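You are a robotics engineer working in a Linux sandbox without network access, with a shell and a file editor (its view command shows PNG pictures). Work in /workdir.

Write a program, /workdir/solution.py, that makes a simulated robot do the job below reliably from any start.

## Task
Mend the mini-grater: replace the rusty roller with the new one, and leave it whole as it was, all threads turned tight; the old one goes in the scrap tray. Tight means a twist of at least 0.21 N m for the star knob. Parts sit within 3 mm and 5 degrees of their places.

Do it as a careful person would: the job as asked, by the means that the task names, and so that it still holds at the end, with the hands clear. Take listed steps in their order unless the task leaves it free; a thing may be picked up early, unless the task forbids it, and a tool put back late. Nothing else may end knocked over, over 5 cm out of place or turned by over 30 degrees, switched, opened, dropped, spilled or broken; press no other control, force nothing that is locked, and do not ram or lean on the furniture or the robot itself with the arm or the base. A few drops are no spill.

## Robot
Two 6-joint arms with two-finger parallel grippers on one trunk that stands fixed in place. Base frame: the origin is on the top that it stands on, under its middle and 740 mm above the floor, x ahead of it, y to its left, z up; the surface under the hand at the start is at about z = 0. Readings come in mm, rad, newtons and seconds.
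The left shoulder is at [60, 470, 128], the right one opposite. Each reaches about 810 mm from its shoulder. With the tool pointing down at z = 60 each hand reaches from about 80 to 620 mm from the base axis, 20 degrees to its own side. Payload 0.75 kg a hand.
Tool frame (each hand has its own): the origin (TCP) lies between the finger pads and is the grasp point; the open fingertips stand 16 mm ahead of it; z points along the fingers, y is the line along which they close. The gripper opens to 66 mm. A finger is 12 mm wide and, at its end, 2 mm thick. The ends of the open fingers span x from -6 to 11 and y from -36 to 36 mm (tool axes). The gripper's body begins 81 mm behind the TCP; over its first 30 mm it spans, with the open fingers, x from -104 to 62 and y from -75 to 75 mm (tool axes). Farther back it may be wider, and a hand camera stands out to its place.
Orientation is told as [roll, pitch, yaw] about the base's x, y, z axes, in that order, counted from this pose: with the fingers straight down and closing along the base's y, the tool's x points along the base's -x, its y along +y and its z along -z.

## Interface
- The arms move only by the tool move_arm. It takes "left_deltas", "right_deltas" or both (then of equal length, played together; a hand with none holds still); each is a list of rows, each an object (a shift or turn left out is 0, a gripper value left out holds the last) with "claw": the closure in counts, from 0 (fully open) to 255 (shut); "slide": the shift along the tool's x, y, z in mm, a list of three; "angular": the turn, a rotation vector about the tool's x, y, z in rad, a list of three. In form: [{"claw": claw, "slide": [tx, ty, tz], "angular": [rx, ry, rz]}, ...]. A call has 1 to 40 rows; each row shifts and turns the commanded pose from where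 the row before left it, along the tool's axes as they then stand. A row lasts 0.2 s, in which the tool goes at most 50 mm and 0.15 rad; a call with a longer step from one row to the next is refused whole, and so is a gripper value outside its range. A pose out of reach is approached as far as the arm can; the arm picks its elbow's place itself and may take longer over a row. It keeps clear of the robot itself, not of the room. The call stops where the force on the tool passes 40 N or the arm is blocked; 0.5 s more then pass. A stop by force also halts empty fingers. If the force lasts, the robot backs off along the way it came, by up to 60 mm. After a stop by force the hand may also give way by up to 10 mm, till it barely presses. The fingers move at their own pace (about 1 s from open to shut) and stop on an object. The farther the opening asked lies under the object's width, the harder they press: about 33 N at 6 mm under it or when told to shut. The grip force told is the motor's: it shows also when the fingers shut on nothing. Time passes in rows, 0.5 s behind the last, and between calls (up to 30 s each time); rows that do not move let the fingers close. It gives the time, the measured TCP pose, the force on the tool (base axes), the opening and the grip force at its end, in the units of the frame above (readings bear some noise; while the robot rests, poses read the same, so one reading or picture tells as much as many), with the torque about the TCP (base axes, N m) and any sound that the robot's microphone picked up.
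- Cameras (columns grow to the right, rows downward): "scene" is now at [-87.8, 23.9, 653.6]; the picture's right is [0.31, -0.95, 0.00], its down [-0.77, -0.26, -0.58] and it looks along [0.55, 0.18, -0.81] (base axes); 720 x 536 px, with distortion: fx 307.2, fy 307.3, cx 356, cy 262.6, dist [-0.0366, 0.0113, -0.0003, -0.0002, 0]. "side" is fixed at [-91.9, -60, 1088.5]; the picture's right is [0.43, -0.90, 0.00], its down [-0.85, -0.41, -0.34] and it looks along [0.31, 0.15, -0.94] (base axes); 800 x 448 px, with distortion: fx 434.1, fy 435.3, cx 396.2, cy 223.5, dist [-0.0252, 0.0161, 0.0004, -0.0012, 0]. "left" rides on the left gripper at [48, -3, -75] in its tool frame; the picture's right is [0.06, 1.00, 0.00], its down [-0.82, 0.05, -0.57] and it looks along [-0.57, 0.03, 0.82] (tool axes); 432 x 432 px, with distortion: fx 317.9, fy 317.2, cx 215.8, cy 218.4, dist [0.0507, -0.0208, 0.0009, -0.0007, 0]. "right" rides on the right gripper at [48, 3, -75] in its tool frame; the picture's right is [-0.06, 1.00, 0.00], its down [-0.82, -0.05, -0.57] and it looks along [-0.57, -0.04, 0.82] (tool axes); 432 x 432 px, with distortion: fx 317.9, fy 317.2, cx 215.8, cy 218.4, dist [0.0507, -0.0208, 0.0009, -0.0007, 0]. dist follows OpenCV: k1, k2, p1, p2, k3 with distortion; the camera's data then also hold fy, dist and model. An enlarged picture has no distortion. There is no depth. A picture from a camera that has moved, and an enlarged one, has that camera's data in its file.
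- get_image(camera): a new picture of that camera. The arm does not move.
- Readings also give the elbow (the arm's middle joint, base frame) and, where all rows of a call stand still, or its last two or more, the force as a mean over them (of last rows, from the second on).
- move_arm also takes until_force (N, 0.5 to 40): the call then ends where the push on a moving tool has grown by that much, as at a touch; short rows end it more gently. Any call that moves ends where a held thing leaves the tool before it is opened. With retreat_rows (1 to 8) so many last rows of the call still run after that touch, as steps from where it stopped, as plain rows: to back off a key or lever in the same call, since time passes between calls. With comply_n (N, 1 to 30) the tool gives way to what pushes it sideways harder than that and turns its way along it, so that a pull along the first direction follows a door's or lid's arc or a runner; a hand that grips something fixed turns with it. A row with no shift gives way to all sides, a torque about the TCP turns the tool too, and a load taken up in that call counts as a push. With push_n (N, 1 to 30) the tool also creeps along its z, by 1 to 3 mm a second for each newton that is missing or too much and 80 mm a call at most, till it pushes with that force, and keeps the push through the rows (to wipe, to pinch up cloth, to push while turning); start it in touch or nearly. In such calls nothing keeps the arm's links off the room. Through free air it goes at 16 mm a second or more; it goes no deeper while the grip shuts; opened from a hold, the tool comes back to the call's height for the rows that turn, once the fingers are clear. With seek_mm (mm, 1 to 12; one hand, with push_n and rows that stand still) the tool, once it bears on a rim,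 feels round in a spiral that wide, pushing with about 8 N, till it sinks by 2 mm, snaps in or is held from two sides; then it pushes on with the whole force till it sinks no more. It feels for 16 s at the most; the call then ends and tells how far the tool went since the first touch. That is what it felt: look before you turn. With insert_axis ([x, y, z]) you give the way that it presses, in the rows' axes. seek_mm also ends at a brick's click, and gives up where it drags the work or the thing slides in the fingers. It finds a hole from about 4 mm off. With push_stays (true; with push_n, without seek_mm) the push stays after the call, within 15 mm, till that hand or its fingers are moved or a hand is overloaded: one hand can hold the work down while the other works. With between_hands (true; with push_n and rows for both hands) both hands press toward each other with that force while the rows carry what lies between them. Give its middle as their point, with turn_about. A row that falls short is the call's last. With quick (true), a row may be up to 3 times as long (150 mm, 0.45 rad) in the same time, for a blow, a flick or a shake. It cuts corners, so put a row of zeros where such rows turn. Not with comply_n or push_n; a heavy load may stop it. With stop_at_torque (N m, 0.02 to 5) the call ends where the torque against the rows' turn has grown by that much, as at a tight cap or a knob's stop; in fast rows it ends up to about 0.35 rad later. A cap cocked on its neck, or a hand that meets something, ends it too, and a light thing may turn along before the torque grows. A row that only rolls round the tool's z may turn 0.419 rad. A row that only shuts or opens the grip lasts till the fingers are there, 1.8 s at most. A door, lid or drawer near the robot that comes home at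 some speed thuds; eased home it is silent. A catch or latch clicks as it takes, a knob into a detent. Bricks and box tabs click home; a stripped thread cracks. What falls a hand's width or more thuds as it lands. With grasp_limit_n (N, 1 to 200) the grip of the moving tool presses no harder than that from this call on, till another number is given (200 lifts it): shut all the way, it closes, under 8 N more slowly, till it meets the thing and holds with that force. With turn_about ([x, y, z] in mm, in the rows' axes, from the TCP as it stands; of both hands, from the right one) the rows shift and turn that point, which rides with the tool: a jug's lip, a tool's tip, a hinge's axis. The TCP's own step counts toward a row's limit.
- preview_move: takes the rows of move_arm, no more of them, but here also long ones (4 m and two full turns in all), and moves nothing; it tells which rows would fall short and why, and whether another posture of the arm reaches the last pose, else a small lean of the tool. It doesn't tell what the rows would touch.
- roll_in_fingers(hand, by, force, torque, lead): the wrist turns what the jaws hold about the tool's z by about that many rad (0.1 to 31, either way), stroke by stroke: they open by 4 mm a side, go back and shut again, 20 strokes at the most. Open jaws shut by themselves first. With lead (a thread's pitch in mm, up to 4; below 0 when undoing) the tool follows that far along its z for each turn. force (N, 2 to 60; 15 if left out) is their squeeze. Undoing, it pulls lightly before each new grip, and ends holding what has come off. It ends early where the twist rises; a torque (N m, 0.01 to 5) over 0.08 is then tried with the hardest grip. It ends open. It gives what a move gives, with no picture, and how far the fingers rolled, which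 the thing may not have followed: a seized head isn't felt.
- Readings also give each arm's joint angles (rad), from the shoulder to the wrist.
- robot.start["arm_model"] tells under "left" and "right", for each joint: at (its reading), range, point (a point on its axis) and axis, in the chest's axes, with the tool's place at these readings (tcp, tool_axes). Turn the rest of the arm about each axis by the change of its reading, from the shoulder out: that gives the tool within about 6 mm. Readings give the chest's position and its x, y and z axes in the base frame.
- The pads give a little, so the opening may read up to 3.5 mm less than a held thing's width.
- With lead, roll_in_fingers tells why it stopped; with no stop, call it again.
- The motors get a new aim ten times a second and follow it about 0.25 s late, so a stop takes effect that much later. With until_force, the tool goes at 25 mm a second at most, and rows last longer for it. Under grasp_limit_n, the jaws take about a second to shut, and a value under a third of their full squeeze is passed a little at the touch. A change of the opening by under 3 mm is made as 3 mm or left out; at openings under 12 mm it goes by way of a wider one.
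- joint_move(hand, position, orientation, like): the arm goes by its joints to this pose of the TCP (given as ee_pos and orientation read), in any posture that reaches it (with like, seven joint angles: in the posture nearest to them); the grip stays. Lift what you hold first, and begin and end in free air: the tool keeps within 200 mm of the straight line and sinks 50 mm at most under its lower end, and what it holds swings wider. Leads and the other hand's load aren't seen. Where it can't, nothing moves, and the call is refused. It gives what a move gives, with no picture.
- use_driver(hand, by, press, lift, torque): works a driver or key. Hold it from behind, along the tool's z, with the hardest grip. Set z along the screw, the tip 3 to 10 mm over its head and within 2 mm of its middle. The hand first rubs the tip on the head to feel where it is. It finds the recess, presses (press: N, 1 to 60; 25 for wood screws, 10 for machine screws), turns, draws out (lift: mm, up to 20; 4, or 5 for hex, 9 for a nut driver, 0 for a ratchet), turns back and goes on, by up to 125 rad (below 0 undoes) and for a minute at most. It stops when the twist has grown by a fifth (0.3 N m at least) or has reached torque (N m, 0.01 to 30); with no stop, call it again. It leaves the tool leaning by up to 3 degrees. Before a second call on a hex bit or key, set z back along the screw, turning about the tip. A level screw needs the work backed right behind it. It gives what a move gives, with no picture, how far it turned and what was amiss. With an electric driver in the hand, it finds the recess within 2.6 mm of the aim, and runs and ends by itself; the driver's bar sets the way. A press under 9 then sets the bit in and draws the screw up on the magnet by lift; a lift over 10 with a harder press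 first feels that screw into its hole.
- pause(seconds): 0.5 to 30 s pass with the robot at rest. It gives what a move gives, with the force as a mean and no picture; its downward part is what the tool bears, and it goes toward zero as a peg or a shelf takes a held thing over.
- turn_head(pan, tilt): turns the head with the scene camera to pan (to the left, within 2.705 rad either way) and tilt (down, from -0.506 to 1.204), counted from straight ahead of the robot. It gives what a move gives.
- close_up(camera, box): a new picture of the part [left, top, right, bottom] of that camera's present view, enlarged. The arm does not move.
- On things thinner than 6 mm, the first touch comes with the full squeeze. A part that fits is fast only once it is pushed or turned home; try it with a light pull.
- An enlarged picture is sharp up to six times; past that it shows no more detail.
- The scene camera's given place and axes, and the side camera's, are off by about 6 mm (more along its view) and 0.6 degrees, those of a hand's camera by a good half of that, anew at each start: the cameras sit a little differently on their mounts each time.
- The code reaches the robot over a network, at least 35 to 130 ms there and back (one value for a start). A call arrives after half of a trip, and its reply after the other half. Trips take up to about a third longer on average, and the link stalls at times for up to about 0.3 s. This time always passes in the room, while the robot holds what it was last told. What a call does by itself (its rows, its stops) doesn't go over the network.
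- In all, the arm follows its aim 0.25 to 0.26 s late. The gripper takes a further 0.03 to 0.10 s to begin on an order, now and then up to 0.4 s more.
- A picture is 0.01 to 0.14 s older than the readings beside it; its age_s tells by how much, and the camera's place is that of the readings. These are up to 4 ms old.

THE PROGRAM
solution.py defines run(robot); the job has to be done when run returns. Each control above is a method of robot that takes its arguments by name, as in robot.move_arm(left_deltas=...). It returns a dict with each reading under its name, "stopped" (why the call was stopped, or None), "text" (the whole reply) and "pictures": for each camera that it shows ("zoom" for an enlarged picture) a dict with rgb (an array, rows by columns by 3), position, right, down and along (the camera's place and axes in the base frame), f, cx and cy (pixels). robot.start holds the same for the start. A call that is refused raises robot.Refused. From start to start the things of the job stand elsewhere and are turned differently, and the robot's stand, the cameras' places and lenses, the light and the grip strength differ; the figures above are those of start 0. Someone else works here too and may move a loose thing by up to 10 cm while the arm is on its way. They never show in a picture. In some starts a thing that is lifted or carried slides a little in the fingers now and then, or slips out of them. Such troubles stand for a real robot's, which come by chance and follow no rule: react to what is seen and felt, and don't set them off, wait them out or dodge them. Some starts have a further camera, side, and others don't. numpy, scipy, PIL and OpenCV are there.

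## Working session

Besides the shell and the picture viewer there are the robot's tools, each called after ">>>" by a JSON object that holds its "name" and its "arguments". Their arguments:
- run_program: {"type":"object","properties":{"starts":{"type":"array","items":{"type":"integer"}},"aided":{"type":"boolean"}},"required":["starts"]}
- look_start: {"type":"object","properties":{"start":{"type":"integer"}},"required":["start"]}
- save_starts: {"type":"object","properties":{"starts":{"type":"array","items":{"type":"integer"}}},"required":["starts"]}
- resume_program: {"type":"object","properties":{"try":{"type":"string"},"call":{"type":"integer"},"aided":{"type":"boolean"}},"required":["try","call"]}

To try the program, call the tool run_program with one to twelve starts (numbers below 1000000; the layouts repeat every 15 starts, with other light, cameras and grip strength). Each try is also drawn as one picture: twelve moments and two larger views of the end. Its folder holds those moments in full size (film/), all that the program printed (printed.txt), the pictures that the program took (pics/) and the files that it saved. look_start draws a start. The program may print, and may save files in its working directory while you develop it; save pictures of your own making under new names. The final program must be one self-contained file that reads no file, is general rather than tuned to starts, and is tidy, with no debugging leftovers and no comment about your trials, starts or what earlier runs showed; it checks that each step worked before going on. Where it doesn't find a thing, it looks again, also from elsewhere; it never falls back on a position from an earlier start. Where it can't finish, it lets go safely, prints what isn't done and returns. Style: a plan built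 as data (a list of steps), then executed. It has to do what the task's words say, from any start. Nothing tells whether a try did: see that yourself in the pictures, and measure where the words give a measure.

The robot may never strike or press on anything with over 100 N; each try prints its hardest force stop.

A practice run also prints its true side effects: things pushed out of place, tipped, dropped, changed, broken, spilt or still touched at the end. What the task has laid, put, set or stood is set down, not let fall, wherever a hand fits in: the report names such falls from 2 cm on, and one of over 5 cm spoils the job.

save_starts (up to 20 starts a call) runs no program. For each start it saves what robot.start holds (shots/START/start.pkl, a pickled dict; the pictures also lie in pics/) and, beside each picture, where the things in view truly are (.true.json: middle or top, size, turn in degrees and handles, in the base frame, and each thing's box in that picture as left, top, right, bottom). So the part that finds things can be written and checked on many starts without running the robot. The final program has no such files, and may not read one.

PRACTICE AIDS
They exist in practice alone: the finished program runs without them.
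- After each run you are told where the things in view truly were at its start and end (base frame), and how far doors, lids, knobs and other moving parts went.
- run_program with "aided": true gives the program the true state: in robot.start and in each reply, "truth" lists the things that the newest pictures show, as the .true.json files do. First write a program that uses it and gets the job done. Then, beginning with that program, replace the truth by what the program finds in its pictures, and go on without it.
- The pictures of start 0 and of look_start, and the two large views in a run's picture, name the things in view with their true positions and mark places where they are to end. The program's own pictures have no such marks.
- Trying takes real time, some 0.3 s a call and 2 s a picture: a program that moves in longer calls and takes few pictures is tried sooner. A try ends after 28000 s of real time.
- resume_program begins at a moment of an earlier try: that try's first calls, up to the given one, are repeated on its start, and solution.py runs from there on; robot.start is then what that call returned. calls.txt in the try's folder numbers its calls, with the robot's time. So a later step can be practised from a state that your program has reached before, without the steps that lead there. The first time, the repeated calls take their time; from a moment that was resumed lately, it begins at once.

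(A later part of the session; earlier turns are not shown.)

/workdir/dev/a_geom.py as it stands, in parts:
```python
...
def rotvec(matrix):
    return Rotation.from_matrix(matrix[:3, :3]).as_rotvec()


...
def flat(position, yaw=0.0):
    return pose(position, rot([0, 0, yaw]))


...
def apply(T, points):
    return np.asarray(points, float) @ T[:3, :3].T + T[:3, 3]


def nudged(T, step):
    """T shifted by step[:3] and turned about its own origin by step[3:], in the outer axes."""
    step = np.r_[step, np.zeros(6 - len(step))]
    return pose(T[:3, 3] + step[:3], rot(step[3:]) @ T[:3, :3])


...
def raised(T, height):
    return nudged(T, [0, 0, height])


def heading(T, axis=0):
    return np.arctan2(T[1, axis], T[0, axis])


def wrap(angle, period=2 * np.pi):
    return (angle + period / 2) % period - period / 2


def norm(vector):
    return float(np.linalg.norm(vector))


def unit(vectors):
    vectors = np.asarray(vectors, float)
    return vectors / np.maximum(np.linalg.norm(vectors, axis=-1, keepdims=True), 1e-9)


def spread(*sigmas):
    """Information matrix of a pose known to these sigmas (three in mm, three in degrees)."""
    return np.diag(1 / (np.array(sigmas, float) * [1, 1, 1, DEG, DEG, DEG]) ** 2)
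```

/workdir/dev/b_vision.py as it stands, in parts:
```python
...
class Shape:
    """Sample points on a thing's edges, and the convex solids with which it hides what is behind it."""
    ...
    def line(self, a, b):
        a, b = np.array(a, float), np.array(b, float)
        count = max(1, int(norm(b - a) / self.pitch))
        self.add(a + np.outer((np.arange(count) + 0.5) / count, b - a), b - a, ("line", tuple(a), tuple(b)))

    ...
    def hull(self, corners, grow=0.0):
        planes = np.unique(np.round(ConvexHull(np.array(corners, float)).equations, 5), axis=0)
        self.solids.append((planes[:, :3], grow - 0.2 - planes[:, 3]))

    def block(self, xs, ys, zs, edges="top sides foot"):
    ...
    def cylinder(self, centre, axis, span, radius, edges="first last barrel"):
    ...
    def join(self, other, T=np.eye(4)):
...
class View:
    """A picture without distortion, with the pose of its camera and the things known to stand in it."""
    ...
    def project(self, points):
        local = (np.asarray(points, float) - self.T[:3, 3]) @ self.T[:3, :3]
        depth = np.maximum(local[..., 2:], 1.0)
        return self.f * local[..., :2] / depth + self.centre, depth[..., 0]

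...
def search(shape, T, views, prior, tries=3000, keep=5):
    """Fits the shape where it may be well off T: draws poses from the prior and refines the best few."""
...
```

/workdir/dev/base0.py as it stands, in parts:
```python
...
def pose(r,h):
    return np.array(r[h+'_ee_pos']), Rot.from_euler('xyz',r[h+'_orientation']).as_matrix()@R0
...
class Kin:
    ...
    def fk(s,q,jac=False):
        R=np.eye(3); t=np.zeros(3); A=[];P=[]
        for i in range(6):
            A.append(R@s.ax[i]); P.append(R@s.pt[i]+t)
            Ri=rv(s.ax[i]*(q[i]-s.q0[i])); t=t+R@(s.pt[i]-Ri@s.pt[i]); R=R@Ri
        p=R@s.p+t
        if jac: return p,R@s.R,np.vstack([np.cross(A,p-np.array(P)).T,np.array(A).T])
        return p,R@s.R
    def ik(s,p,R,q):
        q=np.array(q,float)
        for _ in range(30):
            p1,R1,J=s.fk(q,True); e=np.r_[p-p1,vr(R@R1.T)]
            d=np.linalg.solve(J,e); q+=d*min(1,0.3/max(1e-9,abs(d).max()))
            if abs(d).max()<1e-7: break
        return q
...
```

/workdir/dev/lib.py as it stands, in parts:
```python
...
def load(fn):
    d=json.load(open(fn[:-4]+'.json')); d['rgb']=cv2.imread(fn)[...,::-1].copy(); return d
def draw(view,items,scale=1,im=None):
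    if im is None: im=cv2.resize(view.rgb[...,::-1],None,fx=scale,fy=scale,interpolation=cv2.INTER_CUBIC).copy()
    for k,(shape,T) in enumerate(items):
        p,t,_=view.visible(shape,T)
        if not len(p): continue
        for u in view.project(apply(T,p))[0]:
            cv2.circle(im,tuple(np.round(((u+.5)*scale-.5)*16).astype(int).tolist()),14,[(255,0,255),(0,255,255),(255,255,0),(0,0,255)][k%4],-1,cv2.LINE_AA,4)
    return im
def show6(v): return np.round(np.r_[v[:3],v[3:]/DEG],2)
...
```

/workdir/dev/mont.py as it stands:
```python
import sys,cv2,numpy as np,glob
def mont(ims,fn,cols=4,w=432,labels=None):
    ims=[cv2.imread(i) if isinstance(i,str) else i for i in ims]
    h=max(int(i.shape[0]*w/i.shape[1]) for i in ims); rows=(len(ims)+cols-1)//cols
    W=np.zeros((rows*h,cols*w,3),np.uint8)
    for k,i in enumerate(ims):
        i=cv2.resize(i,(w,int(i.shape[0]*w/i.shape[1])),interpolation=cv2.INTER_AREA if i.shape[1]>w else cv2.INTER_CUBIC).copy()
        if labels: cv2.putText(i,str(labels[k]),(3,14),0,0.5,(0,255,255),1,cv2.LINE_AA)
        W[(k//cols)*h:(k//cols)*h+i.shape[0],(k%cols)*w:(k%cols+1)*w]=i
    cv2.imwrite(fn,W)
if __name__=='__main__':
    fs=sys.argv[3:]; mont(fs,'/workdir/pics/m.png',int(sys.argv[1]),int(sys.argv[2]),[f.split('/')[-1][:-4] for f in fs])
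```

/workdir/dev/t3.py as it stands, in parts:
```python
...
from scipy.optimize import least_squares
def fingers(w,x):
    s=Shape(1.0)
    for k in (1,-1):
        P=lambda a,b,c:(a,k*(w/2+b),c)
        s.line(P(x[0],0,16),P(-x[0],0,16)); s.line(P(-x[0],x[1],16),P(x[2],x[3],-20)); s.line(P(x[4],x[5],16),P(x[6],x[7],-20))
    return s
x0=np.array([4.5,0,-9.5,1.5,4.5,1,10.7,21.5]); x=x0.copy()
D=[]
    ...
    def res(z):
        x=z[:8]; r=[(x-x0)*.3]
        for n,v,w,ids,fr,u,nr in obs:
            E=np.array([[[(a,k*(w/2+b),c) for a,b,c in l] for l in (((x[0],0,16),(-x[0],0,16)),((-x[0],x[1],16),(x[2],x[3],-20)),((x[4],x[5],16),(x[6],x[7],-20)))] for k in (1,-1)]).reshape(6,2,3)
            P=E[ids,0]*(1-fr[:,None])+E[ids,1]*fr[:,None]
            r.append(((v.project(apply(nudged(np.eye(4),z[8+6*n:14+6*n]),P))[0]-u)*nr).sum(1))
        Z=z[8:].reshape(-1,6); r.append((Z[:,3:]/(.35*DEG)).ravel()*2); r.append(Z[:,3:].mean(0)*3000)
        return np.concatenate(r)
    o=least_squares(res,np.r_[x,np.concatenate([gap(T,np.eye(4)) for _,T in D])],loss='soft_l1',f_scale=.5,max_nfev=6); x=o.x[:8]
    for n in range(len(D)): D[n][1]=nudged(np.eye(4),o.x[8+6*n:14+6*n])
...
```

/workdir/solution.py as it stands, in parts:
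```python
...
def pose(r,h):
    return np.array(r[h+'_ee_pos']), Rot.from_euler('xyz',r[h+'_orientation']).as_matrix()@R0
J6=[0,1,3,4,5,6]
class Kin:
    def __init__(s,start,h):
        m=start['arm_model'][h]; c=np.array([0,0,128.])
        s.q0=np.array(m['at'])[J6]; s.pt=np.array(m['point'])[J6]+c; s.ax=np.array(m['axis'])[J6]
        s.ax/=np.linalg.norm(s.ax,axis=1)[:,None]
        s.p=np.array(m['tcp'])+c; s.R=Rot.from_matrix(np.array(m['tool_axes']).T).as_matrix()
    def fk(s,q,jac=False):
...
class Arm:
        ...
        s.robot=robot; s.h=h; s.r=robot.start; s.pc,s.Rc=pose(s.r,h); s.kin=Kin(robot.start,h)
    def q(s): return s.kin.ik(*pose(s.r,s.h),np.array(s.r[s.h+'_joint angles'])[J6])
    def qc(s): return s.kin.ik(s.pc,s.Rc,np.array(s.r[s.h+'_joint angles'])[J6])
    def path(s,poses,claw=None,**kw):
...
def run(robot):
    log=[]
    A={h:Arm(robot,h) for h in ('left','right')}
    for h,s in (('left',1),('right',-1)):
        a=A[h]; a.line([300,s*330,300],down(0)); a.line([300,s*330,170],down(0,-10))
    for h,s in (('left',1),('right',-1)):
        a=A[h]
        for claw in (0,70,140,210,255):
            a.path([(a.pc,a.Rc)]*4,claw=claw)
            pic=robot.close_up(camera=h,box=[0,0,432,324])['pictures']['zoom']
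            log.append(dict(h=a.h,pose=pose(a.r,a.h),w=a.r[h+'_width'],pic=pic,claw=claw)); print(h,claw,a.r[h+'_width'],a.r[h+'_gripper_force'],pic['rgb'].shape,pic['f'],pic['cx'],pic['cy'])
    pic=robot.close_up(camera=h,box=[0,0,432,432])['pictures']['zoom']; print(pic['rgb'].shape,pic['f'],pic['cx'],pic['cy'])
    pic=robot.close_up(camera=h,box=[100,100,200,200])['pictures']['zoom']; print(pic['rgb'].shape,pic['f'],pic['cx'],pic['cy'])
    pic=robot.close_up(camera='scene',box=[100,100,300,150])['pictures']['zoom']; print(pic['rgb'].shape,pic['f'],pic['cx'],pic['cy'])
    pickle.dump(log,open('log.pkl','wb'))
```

```bash
cd /workdir; python3 - <<'E'
s=open('dev/t3.py').read()
s=s.replace("s.line(P(x[0],0,16),P(-x[0],0,16)); s.line(P(-x[0],x[1],16),P(x[2],x[3],-20)); s.line(P(x[4],x[5],16),P(x[6],x[7],-20))","[s.line(P(*a),P(*b)) for a,b in ends(x)]")
s=s.replace("def fingers","def ends(x): return (((x[0],0,16),(-x[0],x[1],16+x[4])),((-x[0],x[1],16+x[4]),(x[2],x[3],-20)),((x[0],x[5],16),(x[6],x[7],-20)))\ndef fingers")
s=s.replace("for l in (((x[0],0,16),(-x[0],0,16)),((-x[0],x[1],16),(x[2],x[3],-20)),((x[4],x[5],16),(x[6],x[7],-20)))]","for l in ends(x)]")
s=s.replace("[4.5,0,-9.5,1.5,4.5,1,10.7,21.5]","[4.5,0,-9.5,1.5,0,1,10.7,21.5]").replace("r=[(x-x0)*.3]","r=[(x-x0)*[.3,.3,.3,.3,.3,1000,.3,.3]]")
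s=s.replace("r.append(((v.project(apply(nudged(np.eye(4),z[8+6*n:14+6*n]),P))[0]-u)*nr).sum(1))","e=((v.project(apply(nudged(np.eye(4),z[8+6*n:14+6*n]),P))[0]-u)*nr).sum(1); r.append(e/(1+(e/.7)**2)**.25)").replace(",loss='soft_l1',f_scale=.5","").replace("*3000","*30000").replace(".ravel()*2",".ravel()*3")
s+="mont([draw(v,[(fingers(w,x),D[k][1])],2)[200:600] for k in (0,3) for v,w in D[k][0][::2]],'pics/m.png',2,864)\n"
open('dev/t3.py','w').write(s)
E
python3 dev/t3.py
```

```text
[  5.04  -0.01 -18.33   3.68  -0.25   1.    11.4   18.96] 0.19499105745933593
[ 0.98 -4.36  1.73  0.24  0.05 -0.02] [0.97, 0.96, 0.98, 0.98] [-0.   -0.03 -0.17] [-0.05 -0.02 -0.21] [0.04 0.02 0.04] [0.12 0.05 0.06]
[ 4.98 -2.66 -1.78 -0.19 -0.14 -0.28] [0.99, 1.0, 1.0, 1.0] [-0.03  0.01  0.07] [0.01 0.02 0.04] [ 0.03 -0.03 -0.16] [ 0.12  0.08 -0.33]
[ 2.84 -2.3   0.56  0.09  0.11  0.02] [0.98, 0.97, 0.96, 0.96] [0.1  0.11 0.01] [-0.06 -0.09  0.07] [-0.19 -0.1   0.18] [-0.15  0.21  0.5 ]
[ 1.33  1.18  1.69  0.1  -0.02 -0.07] [0.99, 1.0, 1.0, 0.99] [-0.   -0.28  0.03] [-0.05  0.   -0.22] [ 0.12  0.08 -0.39] [ 0.43 -0.02 -0.62]
[ 4.96 -3.59 -3.75 -0.05  0.06  0.21] [0.97, 0.96, 0.93, 0.95] [0.09 0.18 0.12] [-0.05  0.12  0.14] [-0.08  0.06  0.13] [-0.18 -0.01  0.39]
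[ 9.63  2.01 -7.11 -0.27  0.06 -0.22] [0.99, 1.0, 1.0, 0.99] [-0.01  0.05  0.  ] [ 0.03 -0.03 -0.01] [-0.02  0.    0.14] [-0.23  0.03  0.54]
[-4.02 -2.54  2.14  0.02  0.1   0.1 ] [1.0, 0.98, 0.98, 0.97] [-0.14 -0.01  0.1 ] [0.13 0.07 0.05] [ 0.31 -0.   -0.51] [-0.45 -0.01  0.58]
[ 1.4  -4.62  3.85  0.06 -0.22  0.26] [1.0, 1.0, 1.0, 1.0] [-0.04 -0.06 -0.09] [-0.07 -0.02 -0.12] [ 0.29 -0.03 -0.36] [-0.47 -0.06  1.26]
```

View /workdir/pics/m.png

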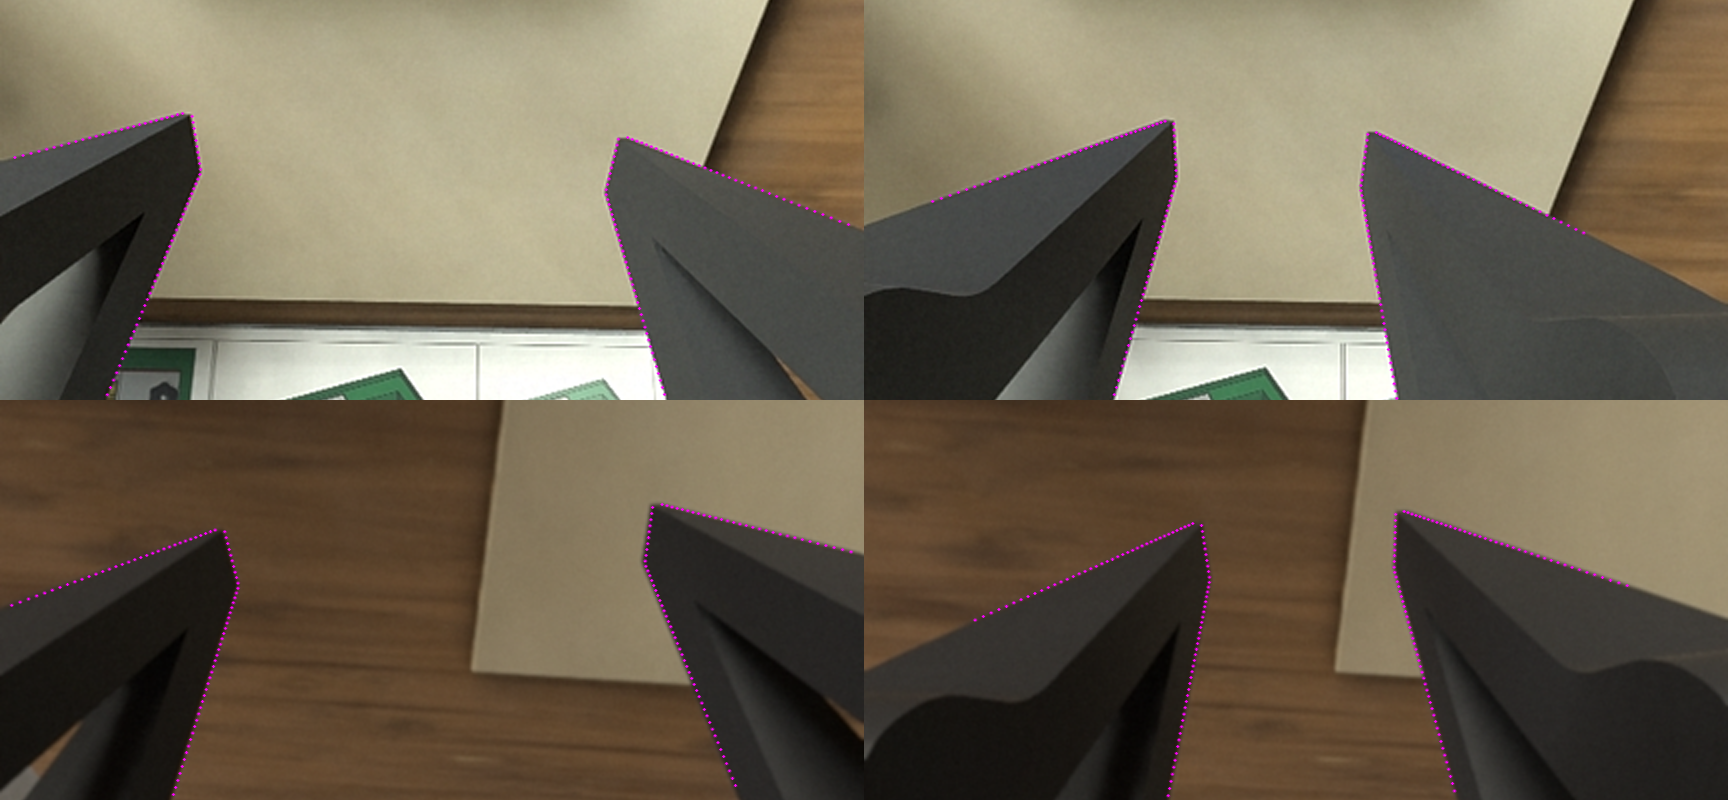

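```bash
cd /workdir; cat > dev/c_shapes.py <<'E'

# ---------------------------------------------------------------- the things (mm; x ahead, y along the grater)

BOARD = 12.0          # top of the work board
STUD = 88.0           # the studs stand this far to either side of the grater's middle
SEAT = 81.0           # the clamp lies on the pillars at this height
TIP = 16.0            # the fingertips stand this far ahead of the TCP
TIP_X = 2.5


def finger_shape(width):
    shape = Shape(1.0)
    for side in (1, -1):
        def at(x, y, z):
            return x + TIP_X, side * (width / 2 + y), z
        shape.line(at(5, 0, TIP), at(-5, 0, TIP - 0.25))
        shape.line(at(-5, 0, TIP - 0.25), at(-18.3, 3.7, -20))
        shape.line(at(5, 1, TIP), at(11.4, 19, -20))
    return shape


def finger_screen(width):
    shape = Shape()
    for side in (1, -1):
        corners = [(5, 0, TIP), (-5, 0, TIP), (5, 1, TIP), (-5, 1, TIP), (17, 37, -55), (17, 6, -55), (-31, 7, -55), (-31, 37, -55)]
        shape.hull([(x + TIP_X, side * (width / 2 + y), z) for x, y, z in corners], grow=1.2)
        shape.hull([(x, side * (width / 2 + y), z) for x in (-20, 24) for y in (5, 40) for z in (-45, -80)], grow=1.2)
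    return shape

E
cat > dev/t4.py <<'E'
exec(open('/workdir/dev/lib.py').read())
import base0
from scipy.optimize import least_squares
def frame():
    s=Shape(4)
    s.block((-50,135),(-115,115),(12,23),'top foot')
    for k in (1,-1):
        s.block((-23,23),sorted((k*42,k*100)),(23,81),'sides foot')
    s.cylinder((85,0,62),1,(-55,50),36,'')
    s.cylinder((85,0,62),1,(-72,-55),42,'')
    s.block((20,110),(50,70),(24,90),'')
    s.hull([(x,y,z) for y in (-40,40) for x,z in ((-46,24),(0,24),(0,50),(-46,28))])
    s.block((-28,28),(-102,102),(81,91))
    s.block((-26,26),(-102,102),(91,93),'top')
    s.block((-26,26),(-42,42),(93,165),'top sides')
    for k in (1,-1): s.cylinder((0,k*88,0),2,(102,114),16.5,'')
    return s
S=frame(); G=flat([265,20,0])
start=pickle.load(open('shots/0/start.pkl','rb'))
for run in ('006_start0','006_start15'):
  for h in ('left','right'):
    kin=base0.Kin(start,h); D=[]; Fs=[]
    for e in pickle.load(open(f'runs/{run}/log.pkl','rb')):
        if e['h']!=h: continue
        v=View(e['pic']); H=pose(*e['pose'])
        v.T=inv(H)@v.told; f=search(finger_shape(66),np.eye(4),[v],spread(4,4,4,.35,.35,.35)); Fs.append(gap(f.T,np.eye(4)))
        D.append([e,v,H])
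    F=nudged(np.eye(4),np.median(Fs,0)); print(run,h,'F',show6(np.median(Fs,0)),show6(np.std(Fs,0)))
    obs=[]
    for e,v,H in D:
        v.T=H@inv(F)@inv(H)@v.told; v.screens=[(finger_screen(66),H)]
        A=np.eye(6); d=G[:3,3]-H[:3,3]; A[:3,3:]=np.cross(d,np.eye(3)); C=A@np.linalg.inv(spread(8,8,8,3,3,3))@A.T
        f=search(S,G,[v],np.linalg.inv(C)); Ht=G@inv(f.T)@H
        A=np.eye(6); A[:3,3:]=-np.cross(d,np.eye(3)); C=A@np.linalg.inv(f.information)@A.T+np.linalg.inv(spread(.3,.3,.3,.1,.1,.1))
        obs.append((e,H,Ht,np.linalg.cholesky(np.linalg.inv(C)).T))
    def res(x,raw=False):
        r=[]
        for e,H,Ht,W in obs:
            q=kin.ik(H[:3,3],H[:3,:3],e['q']); g=gap(Ht,pose(*kin.fk(q+x[:6]))@nudged(np.eye(4),x[6:12])); r.append(g if raw else W@g)
        return r if raw else np.r_[np.concatenate(r),x[:6]/.05,x[6:9]/[5,5,1],x[9:12]/.005]
    o=least_squares(res,np.zeros(12),loss='soft_l1'); print(' dq deg',o.x[:6]/DEG,'tool',show6(o.x[6:]))
    if run.endswith('t0'): print(np.array([show6(g) for g in res(o.x,True)]))
E
python3 dev/t4.py
```

```text
006_start0 left F [-3.   -4.82  2.17  0.26  0.01 -0.04] [0.66 0.36 0.21 0.08 0.05 0.13]
 dq deg [ 0.08 -0.17  0.19  0.28 -0.74 -2.67] tool [ 0.83 -1.4  -0.24 -0.03 -0.28  0.02]
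[[ 1.39 -0.8   0.26  0.19  0.37  0.05]
 [ 0.03 -0.17 -0.08  0.06  0.14  0.03]
 [-0.08  0.06 -0.54  0.   -0.23  0.06]
 [-0.01  0.22 -0.55 -0.12 -0.09  0.  ]
 [ 0.28 -0.76 -0.57  0.39 -0.01 -0.  ]
 [ 0.07 -0.18  0.11  0.11 -0.08 -0.08]
 [ 0.    0.82 -0.11 -0.91 -0.09 -0.05]
 [-1.25  5.41  4.28 -1.81 -0.16 -0.14]
 [-0.39 -1.02 -1.    0.26 -0.09 -0.11]
 [ 0.04 -0.2   0.8   0.21  0.46  0.18]
 [-0.42  0.96  1.01  0.15  0.58  0.17]]
006_start0 right F [ 2.83 -2.43 -0.82 -0.11 -0.17 -0.3 ] [0.51 0.32 0.9  0.16 0.11 0.19]
 dq deg [ 2.05 -0.03 -0.09 -2.3  -2.44  1.92] tool [ 1.17  0.57 -0.41 -0.1  -0.17  0.02]
[[ 1.43  2.03  0.05 -0.46  0.6  -0.23]
 [-0.94  0.26 -0.48 -0.1  -0.08 -0.25]
 [-0.65  0.15 -1.19 -0.2  -0.09 -0.25]
 [ 0.52  0.49  1.64 -0.04  0.39 -0.29]
 [ 0.23  0.48 -0.07 -0.06 -0.04  0.08]
 [ 0.46  0.26 -0.28 -0.08  0.02  0.07]
 [ 0.85 -0.91 -0.02  1.08 -0.11  0.02]
 [ 1.5  -0.6  -0.66  0.32  0.45 -0.1 ]
 [-4.48 -1.34  2.14  0.42 -2.09 -0.19]
 [ 0.02  4.39  6.03 -3.57  0.83  0.65]
 [-1.57  0.57 -0.03 -0.24  0.23  0.37]]
006_start15 left F [ 0.62 -0.55 -1.17  0.11 -0.19 -0.15] [0.45 0.46 0.58 0.08 0.08 0.14]
 dq deg [ 0.13 -0.09  0.13  0.29 -0.79 -2.79] tool [ 1.28 -0.99 -0.47  0.18 -0.27  0.02]
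006_start15 right F [ 0.74 -1.71  4.9  -0.02 -0.02 -0.34] [0.34 0.24 0.77 0.08 0.16 0.14]
 dq deg [ 1.95  0.14 -0.06 -2.27 -2.46  1.82] tool [ 1.57  0.85 -1.82 -0.24 -0.4   0.02]
```

```bash
cd /workdir; sed -i 's/^TIP_X = 2.5/TIP_X = 3.7           # and their middle this far along the tool'"'"'s x/' dev/c_shapes.py
cat >> dev/c_shapes.py <<'E'

def frame_shape():
    shape = Shape(4)
    shape.block((-50, 135), (-115, 115), (BOARD, 23), "top foot")
    for side in (1, -1):
        shape.block((-23, 23), sorted((side * 42, side * 100)), (23, SEAT), "sides foot")
    shape.cylinder((85, 0, 62), 1, (-55, 50), 36, "")
    shape.cylinder((85, 0, 62), 1, (-72, -55), 42, "")
    shape.block((20, 110), (50, 70), (24, 90), "")
    shape.hull([(x, y, z) for y in (-40, 40) for x, z in ((-46, 24), (0, 24), (0, 50), (-46, 28))])
    return shape


def clamp_shape():
    shape = Shape(3)
    shape.block((-28, 28), (-102, 102), (0, 10))
    return shape


def hopper_shape():
    shape = Shape(3)
    shape.block((-26, 26), (-102, 102), (0, 2), "top")
    shape.block((-26, 26), (-42, 42), (2, 74), "top sides")
    return shape


def knob_shape():
    shape = Shape(1.5)
    shape.cylinder((0, 0, 0), 2, (9, 21), 16.5, "")
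    return shape

E
cat > dev/d_arm.py <<'E'

# ---------------------------------------------------------------- an arm

class Trouble(Exception):
    """A step did not work out."""


DOWNWARD = np.diag([-1.0, 1.0, -1.0])
JOINTS = [0, 1, 3, 4, 5, 6]
OPEN = 66.0


def tool(position, yaw, lean=0.0):
    """Fingers down; at yaw 0 the camera is on the robot's side; a lean tips the wrist toward the camera."""
    return pose(position, rot([0, 0, yaw]) @ DOWNWARD @ rot([0, -lean, 0]))


def claw(width):
    return int(np.clip(round(255 * (1 - width / OPEN)), 0, 255))


class Chain:
    """Kinematics of one arm."""

    def __init__(self, start, name):
        model = start["arm_model"][name]
        chest = pose(start["chest position"], Rotation.from_matrix(np.array(start["chest axes"]).T).as_matrix())
        self.at, self.range = np.array(model["at"])[JOINTS], np.array(model["range"])[JOINTS]
        self.points = apply(chest, np.array(model["point"])[JOINTS])
        self.axes = unit(np.array(model["axis"])[JOINTS] @ chest[:3, :3].T)
        self.tcp = chest @ pose(model["tcp"], Rotation.from_matrix(np.array(model["tool_axes"]).T).as_matrix())
        self.shoulder = self.points[1]

    def forward(self, q):
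        T, axes, points = np.eye(4), [], []
        for axis, point, angle in zip(self.axes, self.points, q - self.at):
            axes.append(T[:3, :3] @ axis)
            points.append(apply(T, point))
            turn = rot(axis * angle)
            T = T @ pose(point - turn @ point, turn)
        T = T @ self.tcp
        return T, np.vstack([np.cross(axes, T[:3, 3] - np.array(points)).T, np.array(axes).T])

    def solve(self, T, q=None):
        """Joint angles for T near q, or in the usual elbow-up posture; None if there are none."""
        if q is None:
            out = T[:3, 3] - self.shoulder
            q = np.array([self.axes[0, 2] * np.arctan2(out[1], out[0]), 0.1, 1.3, 0.0, 1.7, 0.0])
            here, jacobian = self.forward(q)
            q[5] = wrap(heading(T, 1) - heading(here, 1)) * np.sign(jacobian[5, 5])
        q = np.array(q, float)
        for _ in range(40):
            here, jacobian = self.forward(q)
            step = np.linalg.lstsq(jacobian, gap(T, here), rcond=None)[0]
            q += step * min(1.0, 0.3 / max(np.abs(step).max(), 1e-12))
            if np.abs(step).max() < 1e-6:
                return q
        return None

    def reaches(self, T, margin=0.1):
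        q = self.solve(T)
        return q is not None and q[2] > 0.42 + margin and np.all(np.abs(q - self.range.mean(1)) < np.ptp(self.range, axis=1) / 2 - margin)


class Hand:
    """One arm with its gripper and camera. Poses handed in and out are true ones, not the motors' readings."""

    DITHER = np.array([6, 21, 12, 6, 6, 6]) * 1e-3

    def __init__(self, robot, name):
        self.robot, self.name, self.side = robot, name, 1 if name == "left" else -1
        self.chain = Chain(robot.start, name)
        self.take(robot.start)
        self.aim = self.read.copy()
        self.mount = np.eye(4)
        self.errors = np.zeros(9)
        self.covariance = np.diag(np.r_[np.full(6, 2.2 * DEG), 6, 6, 3] ** 2)
        self.sightings = []
        self.local = np.zeros(6), self.q

    def take(self, reply):
        def get(key):
            return np.array(reply[f"{self.name}_{key}"], float)
        self.read = pose(get("ee_pos"), Rotation.from_euler("xyz", get("orientation")).as_matrix() @ DOWNWARD)
        angles = get("joint angles")[JOINTS]
        solved = self.chain.solve(self.read, angles)
        self.q = angles if solved is None else solved
        self.width, self.squeeze = float(get("width")), float(get("gripper_force"))
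        self.force, self.moment = get("wrist_force"), get("moment")
        self.stopped, self.text = reply["stopped"], reply["text"]

    # -- where the hand truly is

    def modelled(self, q, errors):
        return nudged(self.chain.forward(q + errors[:6])[0], errors[6:])

    def nearby(self, q):
        residual, there = self.local
        return residual * np.exp(-np.sum(((q - there) / [0.4, 0.4, 0.6, 0.6, 0.6, 3.0]) ** 2))

    @property
    def pose(self):
        return nudged(self.modelled(self.q, self.errors), self.nearby(self.q))

    @property
    def doubt(self):
        """Covariance of the hand's pose."""
        jacobian = np.hstack([self.chain.forward(self.q)[1], np.eye(6, 3)])
        return jacobian @ self.covariance @ jacobian.T + np.linalg.inv(spread(1.2, 1.2, 1.5, 0.4, 0.4, 0.4))

    def joints_for(self, T):
        q = self.chain.solve(T)
        for _ in range(2):
            if q is not None:
                q = self.chain.solve(nudged(T, -self.nearby(q - self.errors[:6]) - np.r_[self.errors[6:], 0, 0, 0]), q)
        if q is None:
            raise Trouble(f"the {self.name} arm does not reach {np.round(T[:3, 3])}")
        return q - self.errors[:6]

    def learn(self, seen, covariance):
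        """Takes in a sighting of the hand's true pose: refits the joints' offsets and the arm's foot."""
        play = np.linalg.inv(spread(0.8, 0.8, 1.0, 0.25, 0.25, 0.25))
        self.sightings = [s for s in self.sightings if np.abs(s[0] - self.q).max() > 0.05]
        self.sightings.append((self.q, seen, np.linalg.inv(covariance + play)))
        for _ in range(4):
            information = np.diag(1 / np.r_[np.full(6, 2.2 * DEG), 6, 6, 3] ** 2)
            pull = -information @ self.errors
            for q, T, weight in self.sightings:
                jacobian = np.hstack([self.chain.forward(q + self.errors[:6])[1], np.eye(6, 3)])
                miss = gap(T, self.modelled(q, self.errors))
                trust = 1.0 if len(self.sightings) < 3 else 1 / (1 + miss @ weight @ miss / 25)
                information += trust * jacobian.T @ weight @ jacobian
                pull += trust * jacobian.T @ weight @ miss
            self.covariance = np.linalg.inv(information)
            self.errors = self.errors + self.covariance @ pull
        self.local = play @ np.linalg.solve(play + covariance, gap(seen, self.modelled(self.q, self.errors))), self.q

    # -- moving

    def play(self, steps, **options):
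        """Commands (pose as the motors count, opening or None) pairs, a row each."""
        for first in range(0, len(steps), 40):
            rows, aim = [], self.aim
            for T, width in steps[first:first + 40]:
                step = inv(aim) @ T
                rows.append({"slide": step[:3, 3].tolist(), "angular": rotvec(step).tolist()})
                if width is not None:
                    rows[-1]["claw"] = claw(width)
                aim = T
            self.take(self.robot.move_arm(**{f"{self.name}_deltas": rows}, **options))
            self.aim = aim
            if self.stopped:
                log("   stop:", self.stopped)
                self.aim = self.read.copy()
                break

    def rows_to(self, q, pace, width=None):
        """Rows along a straight line from the present aim to the pose of these joint angles."""
        goal = self.chain.forward(q)[0]
        begin = self.chain.solve(self.aim, self.q)
        begin = self.q if begin is None else begin
        count = int(max(1, np.ceil(norm(gap(goal, self.aim)[:3]) / pace), np.ceil(np.abs(q - begin).sum() / 0.14 * min(1, 30 / pace))))
        shares = np.arange(1, count + 1) / count
        return [(pose(self.aim[:3, 3] + s * gap(goal, self.aim)[:3], self.chain.forward(begin + s * (q - begin))[0][:3, :3]), width)
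                for s in shares]

    def move(self, T, pace=25.0, width=None, **options):
        self.play(self.rows_to(self.joints_for(T), pace, width), **options)

    def wait(self, rows=2, width=None, **options):
        self.play([(self.aim, width)] * rows, **options)

    def settle(self, T, within=0.8, tries=5):
        """Goes to T in free air; a dying wobble of the aim takes the joints out of their friction."""
        q = self.joints_for(T)
        wobble = [(self.chain.forward(q + k * self.DITHER)[0], None) for k in np.repeat([1, -1, 0.8, -0.8, 0.6, -0.6, 0.3, -0.3, 0], 2)]
        for _ in range(tries):
            self.play(self.rows_to(q, 15.0) + wobble)
            self.aim = self.read.copy()
            miss = gap(T, self.pose)
            if norm(miss[:3] * [1, 1, 0.5]) < within:
                break
        return miss

    # -- looking

    def view(self, box=None):
        picture = self.robot.close_up(camera=self.name, box=box or [0, 0, *self.picture_size])["pictures"]["zoom"]
        view = View(picture)
        view.in_hand = inv(self.mount) @ inv(self.read) @ view.told
        view.T = self.pose @ view.in_hand
        view.screens = [(finger_screen(self.width), self.pose)]
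        keep("view", self, picture)
        return view

    @property
    def picture_size(self):
        return list(self.robot.start["pictures"][self.name]["rgb"].shape[1::-1])

    def find_mount(self):
        """Finds how the camera sits on the gripper, from the fingers in its pictures."""
        fits, prior = [], spread(4, 4, 4, 0.35, 0.35, 0.35)
        for width in (30, 48, OPEN):
            self.wait(4, width)
            view = self.view()
            view.T, view.screens = inv(self.read) @ view.told, []
            fit = search(finger_shape(self.width), np.eye(4), [view], prior)
            if fit.score > 0.8:
                fits.append(fit)
        if len(fits) < 2:
            return False
        steps = np.array([gap(fit.T, np.eye(4)) for fit in fits])
        weights = [fit.information - prior * (1 - 1 / len(fits)) for fit in fits]
        self.mount = nudged(np.eye(4), np.linalg.solve(sum(weights), sum(w @ s for w, s in zip(weights, steps))))
        log(self.name, "mount", show6(gap(self.mount, np.eye(4))), [round(f.score, 2) for f in fits])
        return True

    def carried(self, T):
        """How a step of the hand shifts, in the hand's belief, a thing that stands at T."""
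        lever = np.eye(6)
        lever[:3, 3:] = np.cross(T[:3, 3] - self.pose[:3, 3], np.eye(3))
        return lever

    def take_bearings(self, shape, T, view=None):
        """Corrects the hand's pose by its view of a shape that is known to stand at T."""
        view = view or self.view()
        lever = self.carried(T)
        prior = np.linalg.inv(lever @ self.doubt @ lever.T)
        fit = search(shape, T, [view], prior)
        seen = T @ inv(fit.T) @ self.pose
        log("   bearings", self.name, self.pose[:3, 3], round(fit.score, 2), fit.count, show6(gap(seen, self.pose)))
        if fit.score < 0.55 or fit.count < 60:
            return False
        back = np.linalg.inv(lever)
        self.learn(seen, back @ np.linalg.inv(fit.information - 0.9 * prior) @ back.T)
        view.T = self.pose @ view.in_hand
        return True

E
cat > dev/dbg.py <<'E'

import pickle
np.set_printoptions(precision=2,suppress=True,linewidth=170)
def show6(v): return np.round(np.r_[v[:3],v[3:]/DEG],2)
def log(*a): print(*a,flush=True)
_n=[0]; NOTE={}
def keep(kind,hand,picture):
    _n[0]+=1
    d=dict(pic=picture,note=dict(NOTE))
    if hand is not None: d.update(h=hand.name,read=hand.read,pose=hand.pose,mount=hand.mount,w=hand.width,q=hand.q)
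    pickle.dump(d,open('v%03d.pkl'%_n[0],'wb'))
E
cat > dev/mk.sh <<'E'
#!/bin/bash
# usage: mk.sh main.py  -> solution.py (dev build)
cd /workdir; cat dev/[a-h]_*.py dev/dbg.py "$@" > solution.py; python3 -m py_compile solution.py
E
chmod +x dev/mk.sh
cat >> dev/lib.py <<'E'
def log(*a): print(*a)
def keep(*a): pass
def loadv(fn):
    d=pickle.load(open(fn,'rb')); v=View(d['pic']); v.d=d
    if 'h' in d:
        v.in_hand=inv(d['mount'])@inv(d['read'])@v.told; v.T=d['pose']@v.in_hand; v.screens=[(finger_screen(d['w']),d['pose'])]
    return v
E
cat > dev/x1.py <<'E'
def truth(r,name): 
    t=r['truth']; t=t['things'] if isinstance(t,dict) else t
    return [x for x in t if x['name']==name and 'centre' in x]
def run(robot):
    import os; print(os.getcwd(), os.path.exists('/workdir/dev/lib.py'))
    c=truth(robot.start,'steel hopper')[0]['centre']; G=flat([c[0],c[1],0])
    S=frame_shape().join(clamp_shape(),flat([0,0,81])).join(hopper_shape(),flat([0,0,91]))
    for k in (1,-1): S.join(knob_shape(),flat([0,k*88,93]))
    H={n:Hand(robot,n) for n in ('left','right')}
    for h in H.values(): h.move(tool([300,h.side*330,280],-h.side*30*DEG))
    h=H['right']; s=h.side
    h.move(G@tool([60,s*230,190],-s*60*DEG)); h.find_mount()
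    for p,yaw in (([-20,s*100,240],20),([0,s*130,200],120),([0,s*100,190],90)):
        h.move(G@tool(p,-s*yaw*DEG)); h.wait(); h.take_bearings(S,G)
    for z in (150,137):
        T=G@tool([0,s*88,z],-s*90*DEG); log(show6(h.settle(T))); h.take_bearings(S,G)
    h.view([130,0,330,200])
    log('errors',h.errors[:6]/DEG,h.errors[6:])
    T=G@tool([0,s*88,120],-s*90*DEG)
    h.move(raised(T,17)@flat([0,0,0],28*DEG),width=44)
    T0=T@flat([0,0,0],28*DEG)
    log(show6(h.settle(T0,0.6))); h.view()
    def st(t): log(t,show6(gap(h.pose,T)),'w',h.width,h.squeeze,'F',h.force,'M',h.moment,[l for l in h.text.split('\n') if 'sound' in l or 'hear' in l])
    for i in range(14):
        h.wait(4,0); st('shut')
        a=h.aim.copy()
        if i==0:
            for k in range(1,7): h.play([(a@flat([0,0,0],-k*10*DEG),None)]); st('  turn')
        else:
            h.play([(a@flat([0,0,0],-k*15*DEG),None) for k in range(1,5)]); st('turned')
        h.wait(3,44)
        if i%3==0: h.view()
        h.play([(a@flat([0,0,0],-k*20*DEG),None) for k in (2,1,0)]); st('back')
    h.view()
E
dev/mk.sh dev/x1.py
```

```text
(no output)
```

>>> {"name": "run_program", "arguments": {"starts": [0], "aided": true}}

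```text
start 0: the program ran to its end; ended at 182 s after 102 calls; force stops 0; side effects: none; picture: runs/008_start0/film.png
truly, at the start (base frame, mm): new roller middle [204.0, -208.0, 33.0], turned -163.0 degrees; red bearing clamp middle [265.0, 20.0, 86.0], turned -90.0 degrees; steel hopper middle [265.0, 20.0, 128.0], turned -90.0 degrees; star knob middle [265.0, 108.0, 104.0], turned -90.0 degrees; star knob middle [265.0, -68.0, 104.0], turned -90.0 degrees; rusty roller middle [266.0, 20.0, 74.0], turned -90.0 degrees; scrap tray top [245.0, 290.0, 16.0], turned -90.0 degrees; green grater frame middle [307.0, 20.0, 60.0], turned -90.0 degrees; roller rest middle [265.0, -230.0, 29.0], turned -90.0 degrees; beige work board middle [335.0, 20.0, 6.0], turned -90.0 degrees; scrap tray middle [245.0, 290.0, 25.0], turned -90.0 degrees
truly, at the end (base frame, mm): new roller middle [204.0, -208.0, 33.0], turned -163.0 degrees; red bearing clamp middle [265.0, 20.0, 86.0], turned -90.0 degrees; steel hopper middle [265.0, 20.0, 128.0], turned -90.0 degrees; star knob middle [265.0, 108.0, 104.0], turned -90.0 degrees; star knob middle [265.0, -68.0, 107.0], turned 15.0 degrees; rusty roller middle [266.0, 20.0, 74.0], turned -90.0 degrees; scrap tray top [245.0, 290.0, 16.0], turned -90.0 degrees; green grater frame middle [307.0, 20.0, 60.0], turned -90.0 degrees; beige work board middle [335.0, 20.0, 6.0], turned -90.0 degrees; roller rest middle [266.0, -230.0, 29.0], turned -90.0 degrees; scrap tray middle [245.0, 290.0, 25.0], turned -90.0 degrees; grater leaflet middle [635.0, 260.0, 133.0], turned -90.0 degrees
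2 0.0 F [-3.1 -5.6 -2.6] M [ 0.16 -0.02  0.  ] []
shut [ -0.3   -0.12   3.65   0.46   0.11 -27.97] w 31.2 33.3 F [-3.5 -5.2  0.4] M [0.43 0.02 0.03] []
turned [ 0.61 -0.21  3.66  0.5  -0.2  31.1 ] w 31.1 32.9 F [ 2.8  3.5 -0.1] M [-0.37  0.63 -0.05] []
back [  0.83  -0.82   4.14   0.32   0.02 -27.98] w 44.2 0.0 F [-0.2 -1.7 -1.1] M [-0.12  0.12  0.05] []
shut [ -0.29  -0.32   3.94   0.34   0.08 -28.09] w 31.0 33.1 F [-3.2 -5.  -0.6] M [ 0.42 -0.02 -0.03] []
turned [ 0.72 -0.12  4.04  0.51 -0.07 31.21] w 31.0 33.0 F [-3.  -6.8 -0.5] M [ 0.    0.39 -0.07] []
back [  0.92  -0.31   3.84   0.37   0.05 -27.58] w 44.0 0.1 F [1.7 3.9 1.5] M [-0.35  0.16  0.01] []
shut [ -0.1   -0.03   3.75   0.53   0.15 -28.09] w 31.0 32.6 F [2.1 5.  1.5] M [-0.07  0.24 -0.03] []
turned [ 0.3  -0.01  3.76  0.51 -0.2  31.05] w 31.0 32.6 F [2.4 3.8 1.3] M [-0.39  0.69 -0.05] []
back [  0.13  -0.92   3.64   0.31   0.06 -27.52] w 44.0 0.0 F [0.3 1.2 0.8] M [-0.28  0.12 -0.01] []
shut [ -0.58  -0.44   3.82   0.36   0.19 -27.98] w 31.0 33.0 F [-3.6 -7.4  0.4] M [ 0.44 -0.13  0.03] []
turned [ 0.62 -0.42  3.84  0.46 -0.09 31.27] w 31.0 33.2 F [2.9 4.6 2.7] M [-0.45  0.72 -0.05] []
back [  1.14  -1.22   3.64   0.3    0.01 -27.57] w 43.9 0.1 F [-2.2 -7.2 -3.6] M [ 0.3  -0.29  0.03] []
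shut [ -0.69  -0.32   3.82   0.23   0.11 -28.1 ] w 31.0 32.6 F [-3.1 -5.9 -0.2] M [ 0.37 -0.12  0.01] []
turned [ 0.52 -0.52  3.84  0.48 -0.09 30.76] w 31.0 32.3 F [-0.7 -1.1 -0.3] M [-0.38  0.65 -0.06] []
back [  0.83  -0.62   4.24   0.45   0.1  -27.86] w 43.9 0.0 F [-1.2 -0.9 -0.2] M [-0.16  0.08  0.05] []
shut [ -0.1    0.27   4.44   0.47   0.16 -27.98] w 31.0 33.2 F [-4.3 -5.8 -0.3] M [ 0.42 -0.11  0.01] []
turned [ 0.41  0.27  4.44  0.59 -0.06 30.87] w 31.0 33.0 F [3.5 7.9 3.4] M [-0.38  0.65 -0.03] []
back [  1.01  -0.3    4.07   0.53  -0.04 -27.68] w 43.9 0.1 F [0.8 1.9 0.1] M [ 0.01 -0.08  0.01] []
shut [ -0.11   0.49   3.96   0.51   0.04 -28.09] w 31.0 32.8 F [2.6 7.3 2.6] M [-0.35  0.18  0.  ] []
turned [-0.01  0.48  3.96  0.6  -0.17 31.39] w 31.0 33.1 F [ 0.6  2.8 -0.4] M [-0.48  0.33  0.01] []
back [  0.31  -0.21   3.85   0.43   0.04 -27.57] w 43.9 0.1 F [-1.4 -3.4 -2.3] M [ 0.14 -0.04 -0.01] []
shut [ -0.4    0.07   3.84   0.47   0.16 -27.98] w 31.0 32.9 F [-2.2  0.1  0.1] M [ 0.03 -0.07 -0.01] []
turned [ 0.21 -0.03  4.04  0.57 -0.05 31.16] w 31.0 32.5 F [2.2 5.5 3.2] M [-0.49  0.65 -0.05] []
back [  0.62  -0.52   3.96   0.48   0.02 -27.51] w 43.9 0.0 F [-0.7 -3.3 -0.6] M [-0.01  0.03  0.  ] []
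```

```bash
cd /workdir; head -24 runs/008_start0/printed.txt; python3 dev/mont.py 4 432 $(ls runs/008_start0/pics/*zoom.png | tail -8)
```

```text
/workdir/runs/008_start0 True
right mount [ 1.72 -2.69 -1.46 -0.49 -0.11 -0.4 ] [0.98, 0.97, 0.99]
   bearings right [244.1 -82.4 242.9] 0.86 565 [-2.41 13.29  0.97  1.19 -2.68 -0.24]
   bearings right [ 264.55 -107.53  192.26] 0.75 417 [-2.32 -1.3   2.57 -0.6  -0.2   0.22]
   bearings right [264.85 -82.94 191.39] 0.86 461 [ 0.38  0.24 -1.15  0.39  0.06 -0.05]
[-0.43 -1.04 -0.97  0.05  0.24  0.27]
   bearings right [265.43 -66.96 150.97] 0.98 395 [-0.13 -1.05 -0.67  0.28 -0.07  0.15]
[-0.4   0.45 -0.76 -0.18  0.01  0.  ]
   bearings right [265.4  -68.45 137.76] 0.95 372 [-0.14  0.15  0.25  0.03 -0.02  0.04]
errors [ 1.36 -0.02  0.03 -2.11 -2.16  1.19] [-3.99  4.31  1.88]
[-1.22  0.9  -2.87 -0.38  0.2   0.36]
shut [ -0.5   -0.02   2.75   0.47   0.12 -28.31] w 31.8 32.9 F [-0.5  1.3  0.1] M [ 0.18 -0.01 -0.02] []
  turn [ -0.3   -0.05   2.82   0.5    0.24 -18.51] w 31.8 33.3 F [-4.8 -5.4 -1. ] M [ 0.22 -0.21 -0.08] []
  turn [-0.2  -0.15  2.82  0.56  0.16 -8.87] w 31.8 32.8 F [-0.8  0.   0. ] M [ 0.21  0.44 -0.11] []
  turn [-0.1  -0.15  2.93  0.57  0.1   1.22] w 31.8 33.1 F [-1.5 -2.5 -0.3] M [ 0.13  0.47 -0.1 ] []
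  turn [ 0.51 -0.34  2.93  0.51  0.01 11.15] w 31.8 32.9 F [ 1.6  2.1 -0.2] M [-0.22  0.64 -0.08] []
  turn [ 0.61 -0.33  2.94  0.57 -0.04 21.07] w 31.8 33.1 F [ 3.   4.2 -0.6] M [-0.36  0.7  -0.09] []
  turn [ 0.71 -0.22  2.94  0.52 -0.07 31.11] w 31.8 33.0 F [-1.1 -1.   0.2] M [-0.34  0.59 -0.08] []
back [  0.82  -0.61   3.25   0.35  -0.   -27.57] w 43.8 0.0 F [-1.5 -1.4 -1.6] M [-0.15  0.09  0.01] []
shut [ -0.2   -0.03   3.34   0.46   0.16 -27.86] w 31.8 32.9 F [-3.7 -5.7  0. ] M [ 0.34 -0.12 -0.01] []
turned [ 0.21 -0.12  3.54  0.53 -0.07 30.87] w 31.8 33.0 F [-1.  -2.5  0.2] M [-0.2   0.51 -0.08] []
back [  0.84  -1.21   3.34   0.17  -0.02 -27.57] w 43.8 0.0 F [-5.7 -9.9 -5.2] M [ 0.35 -0.11 -0.02] []
shut [ -0.79  -0.42   3.83   0.28   0.09 -27.98] w 31.8 32.9 F [-3.7 -6.4  1.2] M [ 0.33 -0.18 -0.01] []
turned [ 0.52 -0.62  3.94  0.41 -0.1  31.1 ] w 31.8 32.9 F [-2.1 -3.1 -0.3] M [-0.08  0.33 -0.08] []
```

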